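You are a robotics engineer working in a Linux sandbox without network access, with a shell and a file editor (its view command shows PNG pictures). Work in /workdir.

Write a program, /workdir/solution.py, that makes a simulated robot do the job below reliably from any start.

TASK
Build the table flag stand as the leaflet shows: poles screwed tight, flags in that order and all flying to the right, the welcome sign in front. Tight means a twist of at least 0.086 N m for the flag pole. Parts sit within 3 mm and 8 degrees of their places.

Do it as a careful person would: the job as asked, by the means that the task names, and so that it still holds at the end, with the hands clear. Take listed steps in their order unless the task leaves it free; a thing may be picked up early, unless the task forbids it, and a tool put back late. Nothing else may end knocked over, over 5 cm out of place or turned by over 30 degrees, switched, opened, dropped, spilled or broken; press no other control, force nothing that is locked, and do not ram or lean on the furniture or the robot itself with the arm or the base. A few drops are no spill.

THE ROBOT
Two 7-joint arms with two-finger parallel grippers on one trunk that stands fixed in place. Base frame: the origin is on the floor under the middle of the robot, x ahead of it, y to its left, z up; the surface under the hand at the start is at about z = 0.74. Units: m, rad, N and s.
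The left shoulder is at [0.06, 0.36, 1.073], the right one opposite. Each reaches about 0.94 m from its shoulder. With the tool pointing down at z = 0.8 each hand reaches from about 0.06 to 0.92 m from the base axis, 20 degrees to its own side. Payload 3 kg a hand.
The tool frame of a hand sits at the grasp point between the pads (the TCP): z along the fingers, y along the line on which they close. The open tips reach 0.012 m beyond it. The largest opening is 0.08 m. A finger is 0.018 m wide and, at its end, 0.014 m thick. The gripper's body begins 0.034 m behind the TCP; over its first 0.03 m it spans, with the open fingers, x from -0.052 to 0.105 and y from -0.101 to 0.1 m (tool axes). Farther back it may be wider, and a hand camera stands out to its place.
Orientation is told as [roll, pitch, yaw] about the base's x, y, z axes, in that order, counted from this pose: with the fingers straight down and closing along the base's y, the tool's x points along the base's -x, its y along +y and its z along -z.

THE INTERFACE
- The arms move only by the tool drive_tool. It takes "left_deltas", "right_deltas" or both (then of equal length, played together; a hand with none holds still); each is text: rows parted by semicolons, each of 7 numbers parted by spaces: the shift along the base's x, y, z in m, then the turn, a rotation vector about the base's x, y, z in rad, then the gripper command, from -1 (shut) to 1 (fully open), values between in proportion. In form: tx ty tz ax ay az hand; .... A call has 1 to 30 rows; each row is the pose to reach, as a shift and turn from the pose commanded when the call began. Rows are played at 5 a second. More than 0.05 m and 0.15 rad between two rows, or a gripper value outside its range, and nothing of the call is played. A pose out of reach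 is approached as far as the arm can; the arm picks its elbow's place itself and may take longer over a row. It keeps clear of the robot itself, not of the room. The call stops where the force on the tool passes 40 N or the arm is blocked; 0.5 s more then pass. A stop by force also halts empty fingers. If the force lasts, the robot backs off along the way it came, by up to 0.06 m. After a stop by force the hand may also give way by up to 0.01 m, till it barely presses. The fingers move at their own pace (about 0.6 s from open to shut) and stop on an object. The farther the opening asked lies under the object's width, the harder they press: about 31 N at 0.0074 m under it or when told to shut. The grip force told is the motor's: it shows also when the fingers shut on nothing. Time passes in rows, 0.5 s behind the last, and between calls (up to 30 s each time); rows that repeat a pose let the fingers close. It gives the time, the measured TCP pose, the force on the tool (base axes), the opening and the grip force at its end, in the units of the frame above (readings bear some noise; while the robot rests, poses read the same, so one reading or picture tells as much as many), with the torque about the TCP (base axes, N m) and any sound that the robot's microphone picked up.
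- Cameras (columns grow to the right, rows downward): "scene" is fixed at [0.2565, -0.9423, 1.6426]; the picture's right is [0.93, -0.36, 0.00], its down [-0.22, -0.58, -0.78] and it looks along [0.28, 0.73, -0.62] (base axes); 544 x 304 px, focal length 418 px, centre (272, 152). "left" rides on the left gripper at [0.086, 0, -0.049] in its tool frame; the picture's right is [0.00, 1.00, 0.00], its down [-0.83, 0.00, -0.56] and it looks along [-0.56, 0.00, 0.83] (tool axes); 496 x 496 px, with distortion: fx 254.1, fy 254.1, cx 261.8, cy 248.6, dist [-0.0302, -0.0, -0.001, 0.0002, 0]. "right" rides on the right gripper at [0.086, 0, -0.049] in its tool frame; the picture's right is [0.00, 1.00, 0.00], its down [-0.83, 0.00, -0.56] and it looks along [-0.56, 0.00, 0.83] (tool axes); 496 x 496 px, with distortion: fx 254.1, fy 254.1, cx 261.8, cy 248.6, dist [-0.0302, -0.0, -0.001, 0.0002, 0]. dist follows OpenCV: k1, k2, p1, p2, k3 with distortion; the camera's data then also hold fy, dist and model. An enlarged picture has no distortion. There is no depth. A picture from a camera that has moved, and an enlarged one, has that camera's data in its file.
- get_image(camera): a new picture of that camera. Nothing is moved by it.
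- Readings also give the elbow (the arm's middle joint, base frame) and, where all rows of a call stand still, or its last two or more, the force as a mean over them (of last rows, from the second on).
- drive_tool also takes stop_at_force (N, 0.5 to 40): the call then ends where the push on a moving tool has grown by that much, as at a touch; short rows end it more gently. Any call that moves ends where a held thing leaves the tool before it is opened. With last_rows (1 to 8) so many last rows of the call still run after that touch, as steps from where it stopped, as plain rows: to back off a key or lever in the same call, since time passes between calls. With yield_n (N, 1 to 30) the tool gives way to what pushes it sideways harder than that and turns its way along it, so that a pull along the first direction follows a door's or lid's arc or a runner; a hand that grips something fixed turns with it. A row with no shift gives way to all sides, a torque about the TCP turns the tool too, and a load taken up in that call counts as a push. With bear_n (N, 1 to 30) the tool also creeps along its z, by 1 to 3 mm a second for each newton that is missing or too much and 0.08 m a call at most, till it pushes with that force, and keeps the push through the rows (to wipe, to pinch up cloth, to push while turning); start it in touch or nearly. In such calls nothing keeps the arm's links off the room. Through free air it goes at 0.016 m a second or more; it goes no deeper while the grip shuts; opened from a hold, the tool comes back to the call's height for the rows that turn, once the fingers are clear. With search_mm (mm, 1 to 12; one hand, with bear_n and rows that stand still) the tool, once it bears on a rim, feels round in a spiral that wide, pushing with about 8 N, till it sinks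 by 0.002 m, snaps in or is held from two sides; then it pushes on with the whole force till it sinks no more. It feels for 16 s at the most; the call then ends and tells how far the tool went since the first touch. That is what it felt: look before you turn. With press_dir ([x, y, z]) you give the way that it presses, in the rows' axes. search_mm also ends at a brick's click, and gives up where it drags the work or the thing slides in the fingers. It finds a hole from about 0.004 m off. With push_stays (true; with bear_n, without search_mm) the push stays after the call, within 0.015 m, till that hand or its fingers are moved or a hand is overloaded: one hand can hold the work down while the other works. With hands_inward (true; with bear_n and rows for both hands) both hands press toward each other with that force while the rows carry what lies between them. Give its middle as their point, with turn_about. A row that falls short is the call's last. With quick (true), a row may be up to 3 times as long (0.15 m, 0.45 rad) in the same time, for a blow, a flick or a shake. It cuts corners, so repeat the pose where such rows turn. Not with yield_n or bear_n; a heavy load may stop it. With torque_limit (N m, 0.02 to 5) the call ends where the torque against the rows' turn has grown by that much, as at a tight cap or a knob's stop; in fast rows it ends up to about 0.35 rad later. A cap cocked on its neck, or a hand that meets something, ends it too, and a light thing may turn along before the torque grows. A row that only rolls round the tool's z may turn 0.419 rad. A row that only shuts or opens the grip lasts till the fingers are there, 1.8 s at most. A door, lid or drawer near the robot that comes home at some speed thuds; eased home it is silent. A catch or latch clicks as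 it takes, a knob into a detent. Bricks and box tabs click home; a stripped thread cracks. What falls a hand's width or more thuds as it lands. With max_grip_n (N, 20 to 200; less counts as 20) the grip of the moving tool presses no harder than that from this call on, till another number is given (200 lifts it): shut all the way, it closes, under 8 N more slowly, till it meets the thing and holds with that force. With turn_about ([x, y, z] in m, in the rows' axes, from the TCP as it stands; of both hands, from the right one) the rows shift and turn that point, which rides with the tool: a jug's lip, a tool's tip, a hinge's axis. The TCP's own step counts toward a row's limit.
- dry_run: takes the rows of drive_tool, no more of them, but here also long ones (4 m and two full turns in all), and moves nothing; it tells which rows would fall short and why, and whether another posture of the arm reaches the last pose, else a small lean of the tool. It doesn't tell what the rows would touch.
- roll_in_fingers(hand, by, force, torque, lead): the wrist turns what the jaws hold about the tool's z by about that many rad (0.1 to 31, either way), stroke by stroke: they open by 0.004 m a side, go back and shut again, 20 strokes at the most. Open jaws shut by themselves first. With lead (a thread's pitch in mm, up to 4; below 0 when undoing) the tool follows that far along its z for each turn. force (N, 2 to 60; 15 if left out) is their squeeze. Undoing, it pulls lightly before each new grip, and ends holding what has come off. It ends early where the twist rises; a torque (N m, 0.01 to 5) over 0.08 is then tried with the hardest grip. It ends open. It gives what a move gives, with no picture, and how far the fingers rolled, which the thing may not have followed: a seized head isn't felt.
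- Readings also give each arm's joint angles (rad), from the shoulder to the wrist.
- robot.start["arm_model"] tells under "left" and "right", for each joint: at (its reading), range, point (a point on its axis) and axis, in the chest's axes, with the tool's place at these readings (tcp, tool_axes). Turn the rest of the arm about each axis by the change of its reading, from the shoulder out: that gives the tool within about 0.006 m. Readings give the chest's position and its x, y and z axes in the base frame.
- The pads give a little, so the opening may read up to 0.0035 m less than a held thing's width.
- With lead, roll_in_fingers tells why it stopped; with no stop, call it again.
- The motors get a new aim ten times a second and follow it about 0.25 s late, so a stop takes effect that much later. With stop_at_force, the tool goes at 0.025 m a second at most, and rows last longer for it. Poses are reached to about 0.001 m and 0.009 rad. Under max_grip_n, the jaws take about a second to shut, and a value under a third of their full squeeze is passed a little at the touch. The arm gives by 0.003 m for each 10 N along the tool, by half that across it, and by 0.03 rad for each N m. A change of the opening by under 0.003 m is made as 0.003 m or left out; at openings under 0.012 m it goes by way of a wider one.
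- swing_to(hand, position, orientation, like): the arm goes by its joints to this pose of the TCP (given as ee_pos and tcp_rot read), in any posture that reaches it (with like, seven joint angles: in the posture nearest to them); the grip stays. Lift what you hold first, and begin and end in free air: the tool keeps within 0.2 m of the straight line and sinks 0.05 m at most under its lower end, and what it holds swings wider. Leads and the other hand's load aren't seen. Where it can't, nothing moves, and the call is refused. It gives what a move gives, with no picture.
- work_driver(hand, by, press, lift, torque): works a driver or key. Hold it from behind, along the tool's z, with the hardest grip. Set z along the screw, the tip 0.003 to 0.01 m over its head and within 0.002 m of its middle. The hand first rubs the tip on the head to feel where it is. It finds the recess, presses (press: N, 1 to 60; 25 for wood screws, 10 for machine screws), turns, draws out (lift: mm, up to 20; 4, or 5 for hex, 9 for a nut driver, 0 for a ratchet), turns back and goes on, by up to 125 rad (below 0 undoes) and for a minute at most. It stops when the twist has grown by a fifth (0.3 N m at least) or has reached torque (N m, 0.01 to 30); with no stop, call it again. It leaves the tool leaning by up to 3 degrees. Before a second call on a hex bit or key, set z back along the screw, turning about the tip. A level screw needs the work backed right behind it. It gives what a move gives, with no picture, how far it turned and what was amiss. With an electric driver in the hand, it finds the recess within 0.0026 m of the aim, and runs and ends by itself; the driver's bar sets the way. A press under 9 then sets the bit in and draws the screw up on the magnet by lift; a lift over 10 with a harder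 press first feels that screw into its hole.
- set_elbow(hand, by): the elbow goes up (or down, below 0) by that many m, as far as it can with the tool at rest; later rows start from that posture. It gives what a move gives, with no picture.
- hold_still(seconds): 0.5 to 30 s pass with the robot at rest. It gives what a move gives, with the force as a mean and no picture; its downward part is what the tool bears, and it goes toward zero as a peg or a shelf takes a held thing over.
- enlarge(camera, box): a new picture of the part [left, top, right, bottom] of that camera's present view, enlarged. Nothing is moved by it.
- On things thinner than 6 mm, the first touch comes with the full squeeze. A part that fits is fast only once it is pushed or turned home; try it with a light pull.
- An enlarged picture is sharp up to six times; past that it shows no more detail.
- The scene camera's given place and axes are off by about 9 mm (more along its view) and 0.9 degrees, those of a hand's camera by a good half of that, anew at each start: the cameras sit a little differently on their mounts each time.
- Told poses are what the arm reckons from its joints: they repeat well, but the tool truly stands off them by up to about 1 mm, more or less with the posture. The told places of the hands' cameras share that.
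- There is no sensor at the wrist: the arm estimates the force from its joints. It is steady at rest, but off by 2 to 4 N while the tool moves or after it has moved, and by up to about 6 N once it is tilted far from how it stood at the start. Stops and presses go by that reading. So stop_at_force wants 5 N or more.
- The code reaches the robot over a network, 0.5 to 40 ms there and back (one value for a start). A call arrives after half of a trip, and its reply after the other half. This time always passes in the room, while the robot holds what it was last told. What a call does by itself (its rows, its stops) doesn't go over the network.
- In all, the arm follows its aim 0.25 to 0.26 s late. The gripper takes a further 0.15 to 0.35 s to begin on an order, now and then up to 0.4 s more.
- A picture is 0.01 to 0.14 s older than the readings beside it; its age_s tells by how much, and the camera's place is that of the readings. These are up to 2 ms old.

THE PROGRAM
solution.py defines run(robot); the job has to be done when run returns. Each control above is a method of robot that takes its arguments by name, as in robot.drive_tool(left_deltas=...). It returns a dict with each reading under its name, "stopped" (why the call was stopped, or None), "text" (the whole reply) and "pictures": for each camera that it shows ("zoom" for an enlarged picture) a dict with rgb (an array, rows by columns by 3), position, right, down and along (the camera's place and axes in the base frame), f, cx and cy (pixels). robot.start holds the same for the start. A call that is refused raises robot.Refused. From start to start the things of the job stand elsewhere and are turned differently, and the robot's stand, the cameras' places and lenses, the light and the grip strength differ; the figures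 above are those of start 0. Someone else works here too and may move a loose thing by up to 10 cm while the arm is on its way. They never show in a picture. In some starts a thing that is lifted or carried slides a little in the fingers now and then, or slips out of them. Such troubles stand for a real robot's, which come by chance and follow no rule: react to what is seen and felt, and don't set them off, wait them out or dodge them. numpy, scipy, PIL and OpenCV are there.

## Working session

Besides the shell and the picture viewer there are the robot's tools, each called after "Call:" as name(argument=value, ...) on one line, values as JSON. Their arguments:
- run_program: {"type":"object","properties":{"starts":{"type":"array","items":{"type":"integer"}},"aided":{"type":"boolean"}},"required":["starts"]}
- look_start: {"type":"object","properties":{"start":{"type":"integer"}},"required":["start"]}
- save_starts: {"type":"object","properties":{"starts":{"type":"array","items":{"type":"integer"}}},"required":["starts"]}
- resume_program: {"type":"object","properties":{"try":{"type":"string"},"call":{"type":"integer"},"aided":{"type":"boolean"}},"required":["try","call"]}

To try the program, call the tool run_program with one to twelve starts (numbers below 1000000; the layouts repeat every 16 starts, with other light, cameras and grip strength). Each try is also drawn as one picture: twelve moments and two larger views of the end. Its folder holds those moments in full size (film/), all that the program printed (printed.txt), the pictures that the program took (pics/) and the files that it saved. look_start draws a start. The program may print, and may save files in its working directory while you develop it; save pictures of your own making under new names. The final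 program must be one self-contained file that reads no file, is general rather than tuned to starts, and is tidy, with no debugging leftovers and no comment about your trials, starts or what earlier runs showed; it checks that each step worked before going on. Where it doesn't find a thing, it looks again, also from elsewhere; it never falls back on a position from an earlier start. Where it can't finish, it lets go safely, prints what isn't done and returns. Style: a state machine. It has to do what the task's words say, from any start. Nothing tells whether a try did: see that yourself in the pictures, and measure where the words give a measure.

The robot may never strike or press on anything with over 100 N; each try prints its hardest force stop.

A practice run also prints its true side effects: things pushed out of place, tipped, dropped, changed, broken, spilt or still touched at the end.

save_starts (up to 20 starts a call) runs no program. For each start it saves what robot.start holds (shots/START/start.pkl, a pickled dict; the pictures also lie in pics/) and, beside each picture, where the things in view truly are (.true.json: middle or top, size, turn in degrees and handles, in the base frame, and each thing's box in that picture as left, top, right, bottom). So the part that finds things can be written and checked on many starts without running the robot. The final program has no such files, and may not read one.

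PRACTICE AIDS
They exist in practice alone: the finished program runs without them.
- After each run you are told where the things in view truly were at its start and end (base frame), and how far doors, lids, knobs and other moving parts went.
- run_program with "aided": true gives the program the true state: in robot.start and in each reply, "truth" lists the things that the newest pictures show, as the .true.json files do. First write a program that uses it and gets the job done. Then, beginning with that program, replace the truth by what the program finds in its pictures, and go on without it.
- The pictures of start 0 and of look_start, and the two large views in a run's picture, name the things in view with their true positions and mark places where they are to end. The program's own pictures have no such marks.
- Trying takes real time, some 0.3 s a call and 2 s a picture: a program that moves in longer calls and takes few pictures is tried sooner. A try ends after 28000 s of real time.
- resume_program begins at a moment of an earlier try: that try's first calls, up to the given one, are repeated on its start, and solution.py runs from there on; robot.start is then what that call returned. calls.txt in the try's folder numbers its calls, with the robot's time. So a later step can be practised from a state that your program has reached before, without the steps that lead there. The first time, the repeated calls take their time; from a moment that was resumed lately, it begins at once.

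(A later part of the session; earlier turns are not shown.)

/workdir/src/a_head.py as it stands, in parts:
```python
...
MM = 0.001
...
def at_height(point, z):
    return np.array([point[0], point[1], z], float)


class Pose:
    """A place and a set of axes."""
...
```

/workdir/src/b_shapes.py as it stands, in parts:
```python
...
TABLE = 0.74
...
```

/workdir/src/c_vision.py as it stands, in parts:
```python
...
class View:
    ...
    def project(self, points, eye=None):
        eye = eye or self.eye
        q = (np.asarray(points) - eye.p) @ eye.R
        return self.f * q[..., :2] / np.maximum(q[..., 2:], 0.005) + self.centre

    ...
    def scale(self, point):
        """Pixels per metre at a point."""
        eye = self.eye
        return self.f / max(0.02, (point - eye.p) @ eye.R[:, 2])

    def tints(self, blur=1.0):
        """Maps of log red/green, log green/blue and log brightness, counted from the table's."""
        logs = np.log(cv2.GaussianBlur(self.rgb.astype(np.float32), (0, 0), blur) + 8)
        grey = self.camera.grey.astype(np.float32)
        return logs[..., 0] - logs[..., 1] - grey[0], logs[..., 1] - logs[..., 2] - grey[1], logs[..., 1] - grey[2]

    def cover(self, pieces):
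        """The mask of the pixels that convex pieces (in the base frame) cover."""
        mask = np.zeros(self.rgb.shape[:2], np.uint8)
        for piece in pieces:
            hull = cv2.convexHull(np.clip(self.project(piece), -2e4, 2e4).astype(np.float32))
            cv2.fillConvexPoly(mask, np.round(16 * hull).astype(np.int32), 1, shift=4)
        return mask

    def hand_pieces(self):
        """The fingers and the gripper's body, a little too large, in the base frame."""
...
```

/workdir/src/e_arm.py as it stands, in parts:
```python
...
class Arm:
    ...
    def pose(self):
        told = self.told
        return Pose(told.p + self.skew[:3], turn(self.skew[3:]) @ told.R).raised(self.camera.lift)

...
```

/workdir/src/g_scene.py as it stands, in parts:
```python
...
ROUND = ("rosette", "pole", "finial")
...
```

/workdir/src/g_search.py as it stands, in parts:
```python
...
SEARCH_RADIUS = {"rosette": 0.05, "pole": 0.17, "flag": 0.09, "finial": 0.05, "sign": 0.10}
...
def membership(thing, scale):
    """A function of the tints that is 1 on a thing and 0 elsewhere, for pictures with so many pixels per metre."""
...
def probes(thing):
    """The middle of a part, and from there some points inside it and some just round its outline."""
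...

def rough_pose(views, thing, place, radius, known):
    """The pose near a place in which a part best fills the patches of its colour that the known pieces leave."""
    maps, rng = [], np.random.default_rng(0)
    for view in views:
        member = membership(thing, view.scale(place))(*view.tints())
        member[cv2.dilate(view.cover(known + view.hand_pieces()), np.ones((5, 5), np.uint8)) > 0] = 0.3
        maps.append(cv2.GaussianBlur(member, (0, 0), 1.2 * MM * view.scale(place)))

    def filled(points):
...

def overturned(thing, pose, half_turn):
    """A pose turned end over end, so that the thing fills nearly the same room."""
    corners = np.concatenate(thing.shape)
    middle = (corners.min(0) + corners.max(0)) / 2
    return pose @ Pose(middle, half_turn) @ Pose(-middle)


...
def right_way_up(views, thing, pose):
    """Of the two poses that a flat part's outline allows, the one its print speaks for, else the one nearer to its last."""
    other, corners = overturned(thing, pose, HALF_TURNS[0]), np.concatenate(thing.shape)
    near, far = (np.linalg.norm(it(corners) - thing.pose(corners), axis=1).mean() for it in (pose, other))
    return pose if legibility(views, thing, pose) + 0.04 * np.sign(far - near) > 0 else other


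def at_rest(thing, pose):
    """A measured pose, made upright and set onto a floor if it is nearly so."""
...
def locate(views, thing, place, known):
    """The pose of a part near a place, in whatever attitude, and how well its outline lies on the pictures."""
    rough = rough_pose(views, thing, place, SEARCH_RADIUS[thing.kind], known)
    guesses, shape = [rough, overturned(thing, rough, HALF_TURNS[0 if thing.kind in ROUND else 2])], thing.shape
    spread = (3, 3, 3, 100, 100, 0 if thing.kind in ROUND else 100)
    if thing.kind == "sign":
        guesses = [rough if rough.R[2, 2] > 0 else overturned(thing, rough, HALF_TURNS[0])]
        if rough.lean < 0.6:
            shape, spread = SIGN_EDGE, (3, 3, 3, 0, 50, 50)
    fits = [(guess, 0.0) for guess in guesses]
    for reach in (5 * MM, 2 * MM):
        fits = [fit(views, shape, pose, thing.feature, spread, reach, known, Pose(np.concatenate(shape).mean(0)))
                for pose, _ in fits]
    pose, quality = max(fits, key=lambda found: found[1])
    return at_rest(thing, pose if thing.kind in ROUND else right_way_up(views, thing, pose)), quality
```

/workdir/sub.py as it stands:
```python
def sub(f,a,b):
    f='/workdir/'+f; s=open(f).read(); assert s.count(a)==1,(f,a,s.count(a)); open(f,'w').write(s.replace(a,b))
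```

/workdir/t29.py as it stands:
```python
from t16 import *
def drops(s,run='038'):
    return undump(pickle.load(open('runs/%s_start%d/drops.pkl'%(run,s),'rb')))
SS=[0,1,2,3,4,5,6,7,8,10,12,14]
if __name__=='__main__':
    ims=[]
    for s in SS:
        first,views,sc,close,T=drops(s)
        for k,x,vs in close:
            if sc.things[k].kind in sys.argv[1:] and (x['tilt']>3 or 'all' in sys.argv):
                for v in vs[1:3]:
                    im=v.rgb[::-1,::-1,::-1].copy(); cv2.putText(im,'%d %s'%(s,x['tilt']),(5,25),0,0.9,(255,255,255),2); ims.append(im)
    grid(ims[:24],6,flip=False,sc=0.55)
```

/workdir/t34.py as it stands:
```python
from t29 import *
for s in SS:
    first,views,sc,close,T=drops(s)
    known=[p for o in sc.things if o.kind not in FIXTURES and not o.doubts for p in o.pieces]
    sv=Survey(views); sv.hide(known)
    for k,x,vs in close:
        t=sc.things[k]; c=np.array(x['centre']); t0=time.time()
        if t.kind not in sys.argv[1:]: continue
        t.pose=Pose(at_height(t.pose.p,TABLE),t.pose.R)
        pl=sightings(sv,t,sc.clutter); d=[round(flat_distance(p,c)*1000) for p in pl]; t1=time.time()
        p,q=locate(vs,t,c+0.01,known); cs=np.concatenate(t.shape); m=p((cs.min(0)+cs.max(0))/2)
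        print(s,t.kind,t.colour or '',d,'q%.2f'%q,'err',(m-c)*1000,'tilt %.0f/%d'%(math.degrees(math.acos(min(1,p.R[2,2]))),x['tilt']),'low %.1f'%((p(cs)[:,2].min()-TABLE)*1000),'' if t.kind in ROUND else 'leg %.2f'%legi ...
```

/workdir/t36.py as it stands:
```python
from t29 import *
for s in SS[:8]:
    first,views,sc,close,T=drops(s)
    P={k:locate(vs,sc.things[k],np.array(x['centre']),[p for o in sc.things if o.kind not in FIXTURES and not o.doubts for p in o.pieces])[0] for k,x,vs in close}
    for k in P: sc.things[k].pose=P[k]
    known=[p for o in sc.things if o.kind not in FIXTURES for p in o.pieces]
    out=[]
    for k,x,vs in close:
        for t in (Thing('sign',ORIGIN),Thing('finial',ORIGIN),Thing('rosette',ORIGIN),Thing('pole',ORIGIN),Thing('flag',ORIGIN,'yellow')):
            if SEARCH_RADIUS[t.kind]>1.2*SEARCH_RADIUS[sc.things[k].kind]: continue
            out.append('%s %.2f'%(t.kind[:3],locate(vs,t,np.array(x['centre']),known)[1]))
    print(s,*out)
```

```bash
cd /workdir; python - <<'E'
from sub import sub
g='src/g_search.py'
s=open(g).read()
a=s.index('def rough_pose('); b=s.index('def overturned(')
s=s[:a]+'''class Patches:
    """The patches of a part's colour that the known pieces leave in some pictures of a place."""

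    def __init__(self, views, thing, place, known):
        self.views, self.thing, self.place, self.maps = views, thing, place, []
        for view in views:
            member = membership(thing, view.scale(place))(*view.tints())
            member[cv2.dilate(view.cover(known + view.hand_pieces()), np.ones((5, 5), np.uint8)) > 0] = 0.3
            self.maps.append(cv2.GaussianBlur(member, (0, 0), 1.2 * MM * view.scale(place)))
        self.middle, self.inner, self.outer = probes(thing)

    def at(self, points):
        pixels = [np.float32(np.clip(view.project(points), -9, 999)) for view in self.views]
        return np.mean([cv2.remap(member, spots, None, cv2.INTER_LINEAR) for member, spots in zip(self.maps, pixels)], 0)

    def match(self, centres, axes):
        """How well the part would fill a patch, for a stack of poses of its middle; it has to rest on something."""
        points = centres[:, None] + np.r_[self.inner, self.outer] @ axes.transpose(0, 2, 1)
        inside, outside = np.split(self.at(points), [len(self.inner)], axis=1)
        lowest = points[:, :len(self.inner), 2].min(1) - TABLE
        return inside.mean(1) - 0.6 * outside.mean(1) - 20 * np.abs(lowest - np.clip(lowest, 0, 0.04))

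    def best_pose(self):
        """Tries many poses at random, and improves fewer and fewer of the best in ever smaller steps."""
        rng, radius = np.random.default_rng(0), SEARCH_RADIUS[self.thing.kind]
        extent = np.linalg.norm(self.inner, axis=1).max()
        cells = at_height(self.place, TABLE) + rng.uniform((-radius, -radius, 0), (radius, radius, 0.11), (600, 500, 3))
        weights = self.at(cells).ravel().astype(float) ** 8 + 1e-12
        centres = rng.choice(cells.reshape(-1, 3), 8000, p=weights / weights.sum())
        axes = Rotation.from_quat(rng.normal(size=(8000, 4))).as_matrix()
        scores = self.match(centres, axes)
        for count, step in ((500, 0.25), (250, 0.15), (100, 0.08), (40, 0.04), (20, 0.02)):
            best = np.argsort(-scores)[:count]
            centres, axes, scores = centres[best], axes[best], scores[best]
            for _ in range(16):
                moves = step * rng.normal(size=(count, 6)) * rng.uniform(0, 1, (count, 6)) ** 2
                turned = axes @ Rotation.from_rotvec(2 * moves[:, 3:]).as_matrix()
                shifted = centres + extent * np.einsum("nij,nj->ni", turned, moves[:, :3])
                values = self.match(shifted, turned)
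                better = values > scores
                centres[better], axes[better], scores[better] = shifted[better], turned[better], values[better]
        return Pose(centres[scores.argmax()], axes[scores.argmax()]) @ Pose(-self.middle)


'''+s[b:]
open(g,'w').write(s)
sub(g,'''    rough = rough_pose(views, thing, place, SEARCH_RADIUS[thing.kind], known)
''','''    patches = Patches(views, thing, place, known)
    rough = patches.best_pose()
''')
sub(g,'''    return at_rest(thing, pose if thing.kind in ROUND else right_way_up(views, thing, pose)), quality
''','''    match = patches.match(pose(patches.middle)[None], pose.R[None])[0]
    return at_rest(thing, pose if thing.kind in ROUND else right_way_up(views, thing, pose)), (quality, match)
''')
sub('t34.py',"'q%.2f'%q","'q%.2f m%.2f'%q")
sub('t36.py',"'%s %.2f'%(t.kind[:3],locate(vs,t,np.array(x['centre']),known)[1])","'%s %.2f/%.2f'%(t.kind[:3],*locate(vs,t,np.array(x['centre']),known)[1])")
E
python t34.py sign flag pole finial | awk '{print $1,$2,$0}' | sed 's/.*\(^[0-9]* [a-z]*\).*\(q[0-9.]* m[-0-9.]*\).*\(tilt [0-9/]*\).*/\1 \2 \3/' | sort -k2,2 | paste - - - & python t36.py; wait
```

```text
0 finial q0.81 m0.74 tilt 0/0	0 finial q0.85 m0.75 tilt 0/0	1 finial q0.90 m0.75 tilt 0/0
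1 finial q0.96 m0.76 tilt 0/0	10 finial q0.76 m0.75 tilt 0/0	12 finial q0.78 m0.74 tilt 0/0
12 finial q0.87 m0.73 tilt 0/0	14 finial q0.79 m0.76 tilt 0/0	14 finial q0.96 m0.76 tilt 0/0
2 finial q0.85 m0.73 tilt 0/0	2 finial q0.96 m0.75 tilt 0/0	3 finial q0.92 m0.76 tilt 0/0
3 finial q0.95 m0.76 tilt 0/0	4 finial q0.81 m0.76 tilt 0/0	5 finial q0.94 m0.75 tilt 0/0
5 finial q0.95 m0.76 tilt 0/0	6 finial q0.72 m0.73 tilt 0/0	6 finial q0.84 m0.73 tilt 86/85
7 finial q0.87 m0.76 tilt 86/85	7 finial q0.91 m0.75 tilt 0/0	8 finial q0.90 m0.76 tilt 0/0
0 flag q0.39 m0.75 tilt 62/90	10 flag q0.78 m0.59 tilt 0/0	14 flag q0.84 m0.79 tilt 46/46
5 flag q0.97 m0.76 tilt 43/44	7 flag q0.91 m0.71 tilt 0/0	1 pole q0.84 m0.75 tilt 57/57
12 pole q0.96 m0.70 tilt 103/103	14 pole q0.94 m0.75 tilt 104/103	2 pole q0.95 m0.71 tilt 0/0
3 pole q0.95 m0.70 tilt 0/0	4 pole q0.96 m0.69 tilt 91/91	6 pole q0.95 m0.70 tilt 103/103
8 pole q0.95 m0.76 tilt 103/103	0 sign q0.94 m0.92 tilt 123/121	1 sign q0.87 m0.94 tilt 92/90
10 sign q0.88 m0.43 tilt 0/0	12 sign q0.95 m0.90 tilt 88/90	14 sign q0.88 m0.49 tilt 0/0
2 sign q0.73 m0.44 tilt 0/0	3 sign q0.94 m0.43 tilt 0/0	4 sign q0.99 m0.53 tilt 0/0
5 sign q0.87 m0.43 tilt 0/0	6 sign q0.77 m0.53 tilt 0/0	7 sign q0.95 m0.44 tilt 0/0
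8 sign q0.90 m0.49 tilt 0/0		
0 sig 0.13/0.11 fin 0.10/0.05 ros 0.02/0.12 fla 0.02/0.18 sig 0.84/0.15 fin 0.56/0.34 ros 0.72/0.28 fla 0.32/0.23 fin 0.90/0.16 ros 0.00/0.07 fin 0.91/0.16 ros 0.94/0.10
1 sig 0.54/0.25 fin 0.73/0.11 ros 0.43/0.15 fla 0.00/0.23 fin 0.98/0.17 ros 0.17/0.13 fin 0.96/0.15 ros 0.21/0.15 sig 0.72/0.28 fin 0.00/0.19 ros 0.79/0.18 pol 0.90/0.21 fla 0.01/0.11
2 sig 0.17/0.15 fin 0.17/0.15 ros 0.23/0.13 fla 0.00/0.22 fin 0.97/0.10 ros 0.09/0.10 fin 0.99/0.12 ros 0.01/0.11 sig 0.31/0.02 fin 0.00/0.20 ros 0.21/0.12 pol 0.63/0.21 fla 0.02/0.16
3 sig 0.30/0.17 fin 0.77/0.17 ros 0.19/0.08 fla 0.00/0.21 fin 0.97/0.22 ros 0.01/0.10 fin 0.96/0.19 ros 0.00/0.01 sig 0.23/0.62 fin 0.00/0.20 ros 0.24/0.15 pol 0.66/0.20 fla 0.00/0.14
4 sig 0.00/0.22 fin 0.90/0.73 ros 0.28/0.41 fla 0.00/0.22 fin 0.94/0.22 ros 0.01/0.01 sig 0.00/0.17 fin 0.00/0.21 ros 1.00/0.10 pol 0.79/0.14 fla 0.00/0.15
5 sig 0.00/0.04 fin 0.15/0.18 ros 0.21/0.04 fla 0.00/0.22 sig 0.14/-0.03 fin 0.82/0.17 ros 0.56/0.16 fla 0.16/0.18 fin 1.00/0.22 ros 0.24/0.17 fin 0.97/0.22 ros 0.13/0.13
6 sig 0.00/0.21 fin 0.17/0.17 ros 0.23/0.04 fla 0.00/0.22 fin 0.85/0.23 ros 0.38/0.09 fin 0.77/0.22 ros 0.19/0.13 sig 0.03/0.21 fin 0.00/0.21 ros 0.80/0.19 pol 0.59/0.05 fla 0.01/0.11
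7 sig 0.00/0.22 fin 0.95/0.13 ros 0.26/0.11 fla 0.00/0.22 sig 0.13/0.20 fin 0.22/0.18 ros 0.39/0.15 fla 0.88/0.19 fin 0.97/0.22 ros 0.04/0.11 fin 0.96/0.21 ros 0.46/0.10
```

```bash
cd /workdir; python - <<'E'
from sub import sub
g='src/g_search.py'
sub(g,'''            member = membership(thing, view.scale(place))(*view.tints())
            member[cv2.dilate(view.cover(known + view.hand_pieces()), np.ones((5, 5), np.uint8)) > 0] = 0.3
            self.maps.append(cv2.GaussianBlur(member, (0, 0), 1.2 * MM * view.scale(place)))
''','''            clear = 1 - np.float32(cv2.dilate(view.cover(known + view.hand_pieces()), np.ones((5, 5), np.uint8)))
            member = membership(thing, view.scale(place))(*view.tints())
            self.maps.append(cv2.GaussianBlur(np.dstack([member * clear, clear]), (0, 0), 1.2 * MM * view.scale(place)))
''')
sub(g,'''        pixels = [np.float32(np.clip(view.project(points), -9, 999)) for view in self.views]
        return np.mean([cv2.remap(member, spots, None, cv2.INTER_LINEAR) for member, spots in zip(self.maps, pixels)], 0)
''','''        """In what share of the pictures that show them the points have the part's colour."""
        sums = sum(cv2.remap(maps, np.float32(np.clip(view.project(points), -9, 999)), None, cv2.INTER_LINEAR)
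                   for view, maps in zip(self.views, self.maps))
        return sums[..., 0] / np.maximum(sums[..., 1], len(self.views) / 2)
''')
E
python t34.py sign flag pole finial | awk '{print $1,$2,$0}' | sed 's/.*\(^[0-9]* [a-z]*\).*\(q[0-9.]* m[-0-9.]*\).*\(tilt [0-9/]*\).*/\1 \2 \3/' | sort -k2,2 | paste - - - & python t36.py; wait
```

```text
0 finial q0.80 m0.74 tilt 0/0	0 finial q0.87 m0.75 tilt 0/0	1 finial q0.88 m0.75 tilt 0/0
1 finial q0.97 m0.76 tilt 0/0	10 finial q0.76 m0.75 tilt 0/0	12 finial q0.77 m0.74 tilt 0/0
12 finial q0.88 m0.73 tilt 0/0	14 finial q0.78 m0.76 tilt 0/0	14 finial q0.97 m0.76 tilt 0/0
2 finial q0.84 m0.73 tilt 0/0	2 finial q0.97 m0.75 tilt 0/0	3 finial q0.93 m0.76 tilt 0/0
3 finial q0.96 m0.76 tilt 0/0	4 finial q0.81 m0.76 tilt 0/0	5 finial q0.94 m0.75 tilt 0/0
5 finial q0.95 m0.75 tilt 0/0	6 finial q0.74 m0.73 tilt 0/0	6 finial q0.83 m0.73 tilt 86/85
7 finial q0.90 m0.76 tilt 86/85	7 finial q0.91 m0.75 tilt 0/0	8 finial q0.89 m0.75 tilt 0/0
0 flag q0.96 m0.82 tilt 89/90	10 flag q0.78 m0.59 tilt 0/0	14 flag q0.84 m0.83 tilt 46/46
5 flag q0.97 m0.81 tilt 43/44	7 flag q0.91 m0.72 tilt 0/0	1 pole q0.84 m0.74 tilt 57/57
12 pole q0.96 m0.72 tilt 103/103	14 pole q0.94 m0.76 tilt 104/103	2 pole q0.94 m0.72 tilt 0/0
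3 pole q0.97 m0.73 tilt 0/0	4 pole q0.96 m0.70 tilt 91/91	6 pole q0.95 m0.70 tilt 103/103
8 pole q0.95 m0.74 tilt 103/103	0 sign q0.94 m0.92 tilt 123/121	1 sign q0.87 m0.95 tilt 92/90
10 sign q0.88 m0.43 tilt 0/0	12 sign q0.95 m0.93 tilt 88/90	14 sign q0.88 m0.49 tilt 0/0
2 sign q0.73 m0.44 tilt 0/0	3 sign q0.95 m0.43 tilt 0/0	4 sign q0.99 m0.54 tilt 0/0
5 sign q0.84 m0.43 tilt 0/0	6 sign q0.77 m0.54 tilt 0/0	7 sign q0.95 m0.45 tilt 0/0
8 sign q0.91 m0.49 tilt 0/0		
0 sig 0.13/0.05 fin 0.11/-0.00 ros 0.04/-0.00 fla 0.00/0.00 sig 0.28/-0.10 fin 0.54/0.04 ros 0.05/-0.00 fla 0.00/0.00 fin 0.65/-0.00 ros 0.00/-0.00 fin 0.00/0.00 ros 0.00/0.00
1 sig 0.11/0.10 fin 0.21/0.02 ros 0.15/0.01 fla 0.00/0.01 fin 0.00/-0.00 ros 0.00/0.00 fin 0.91/0.00 ros 0.13/-0.00 sig 0.64/0.38 fin 0.06/0.01 ros 0.02/0.01 pol 0.20/0.08 fla 0.00/0.00
2 sig 0.29/0.21 fin 0.18/0.02 ros 0.24/0.01 fla 0.00/0.00 fin 0.00/0.00 ros 0.00/0.00 fin 0.00/0.00 ros 0.00/0.00 sig 0.58/-0.10 fin 0.37/0.01 ros 0.29/0.00 pol 0.07/0.02 fla 0.00/0.01
3 sig 0.21/0.16 fin 0.08/0.01 ros 0.21/-0.02 fla 0.00/0.00 fin 0.10/0.00 ros 0.03/0.00 fin 0.00/0.00 ros 0.00/0.00 sig 0.26/0.61 fin 0.00/0.10 ros 0.23/-0.00 pol 0.05/0.03 fla 0.02/0.01
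4 sig 0.23/0.00 fin 0.91/0.73 ros 0.29/0.41 fla 0.11/0.04 fin 0.00/0.00 ros 0.00/0.00 sig 0.01/-0.01 fin 0.49/-0.12 ros 0.96/-0.12 pol 0.08/-0.02 fla 0.00/0.00
5 sig 0.11/0.09 fin 0.26/0.02 ros 0.10/0.02 fla 0.00/0.03 sig 0.52/0.18 fin 0.14/0.03 ros 0.31/0.01 fla 0.00/-0.00 fin 0.19/0.00 ros 0.04/0.00 fin 0.00/0.00 ros 0.00/0.00
6 sig 0.43/0.34 fin 0.47/0.01 ros 0.12/0.03 fla 0.00/0.00 fin 0.31/0.00 ros 0.01/0.00 fin 0.76/0.00 ros 0.00/-0.00 sig 0.21/0.04 fin 0.23/0.00 ros 0.28/0.00 pol 0.06/0.01 fla 0.00/-0.01
7 sig 0.30/0.04 fin 0.14/0.03 ros 0.16/0.02 fla 0.00/0.02 sig 0.55/0.22 fin 0.21/0.06 ros 0.22/0.08 fla 0.24/0.05 fin 0.05/-0.03 ros 0.00/0.00 fin 0.00/0.00 ros 0.00/0.00
```

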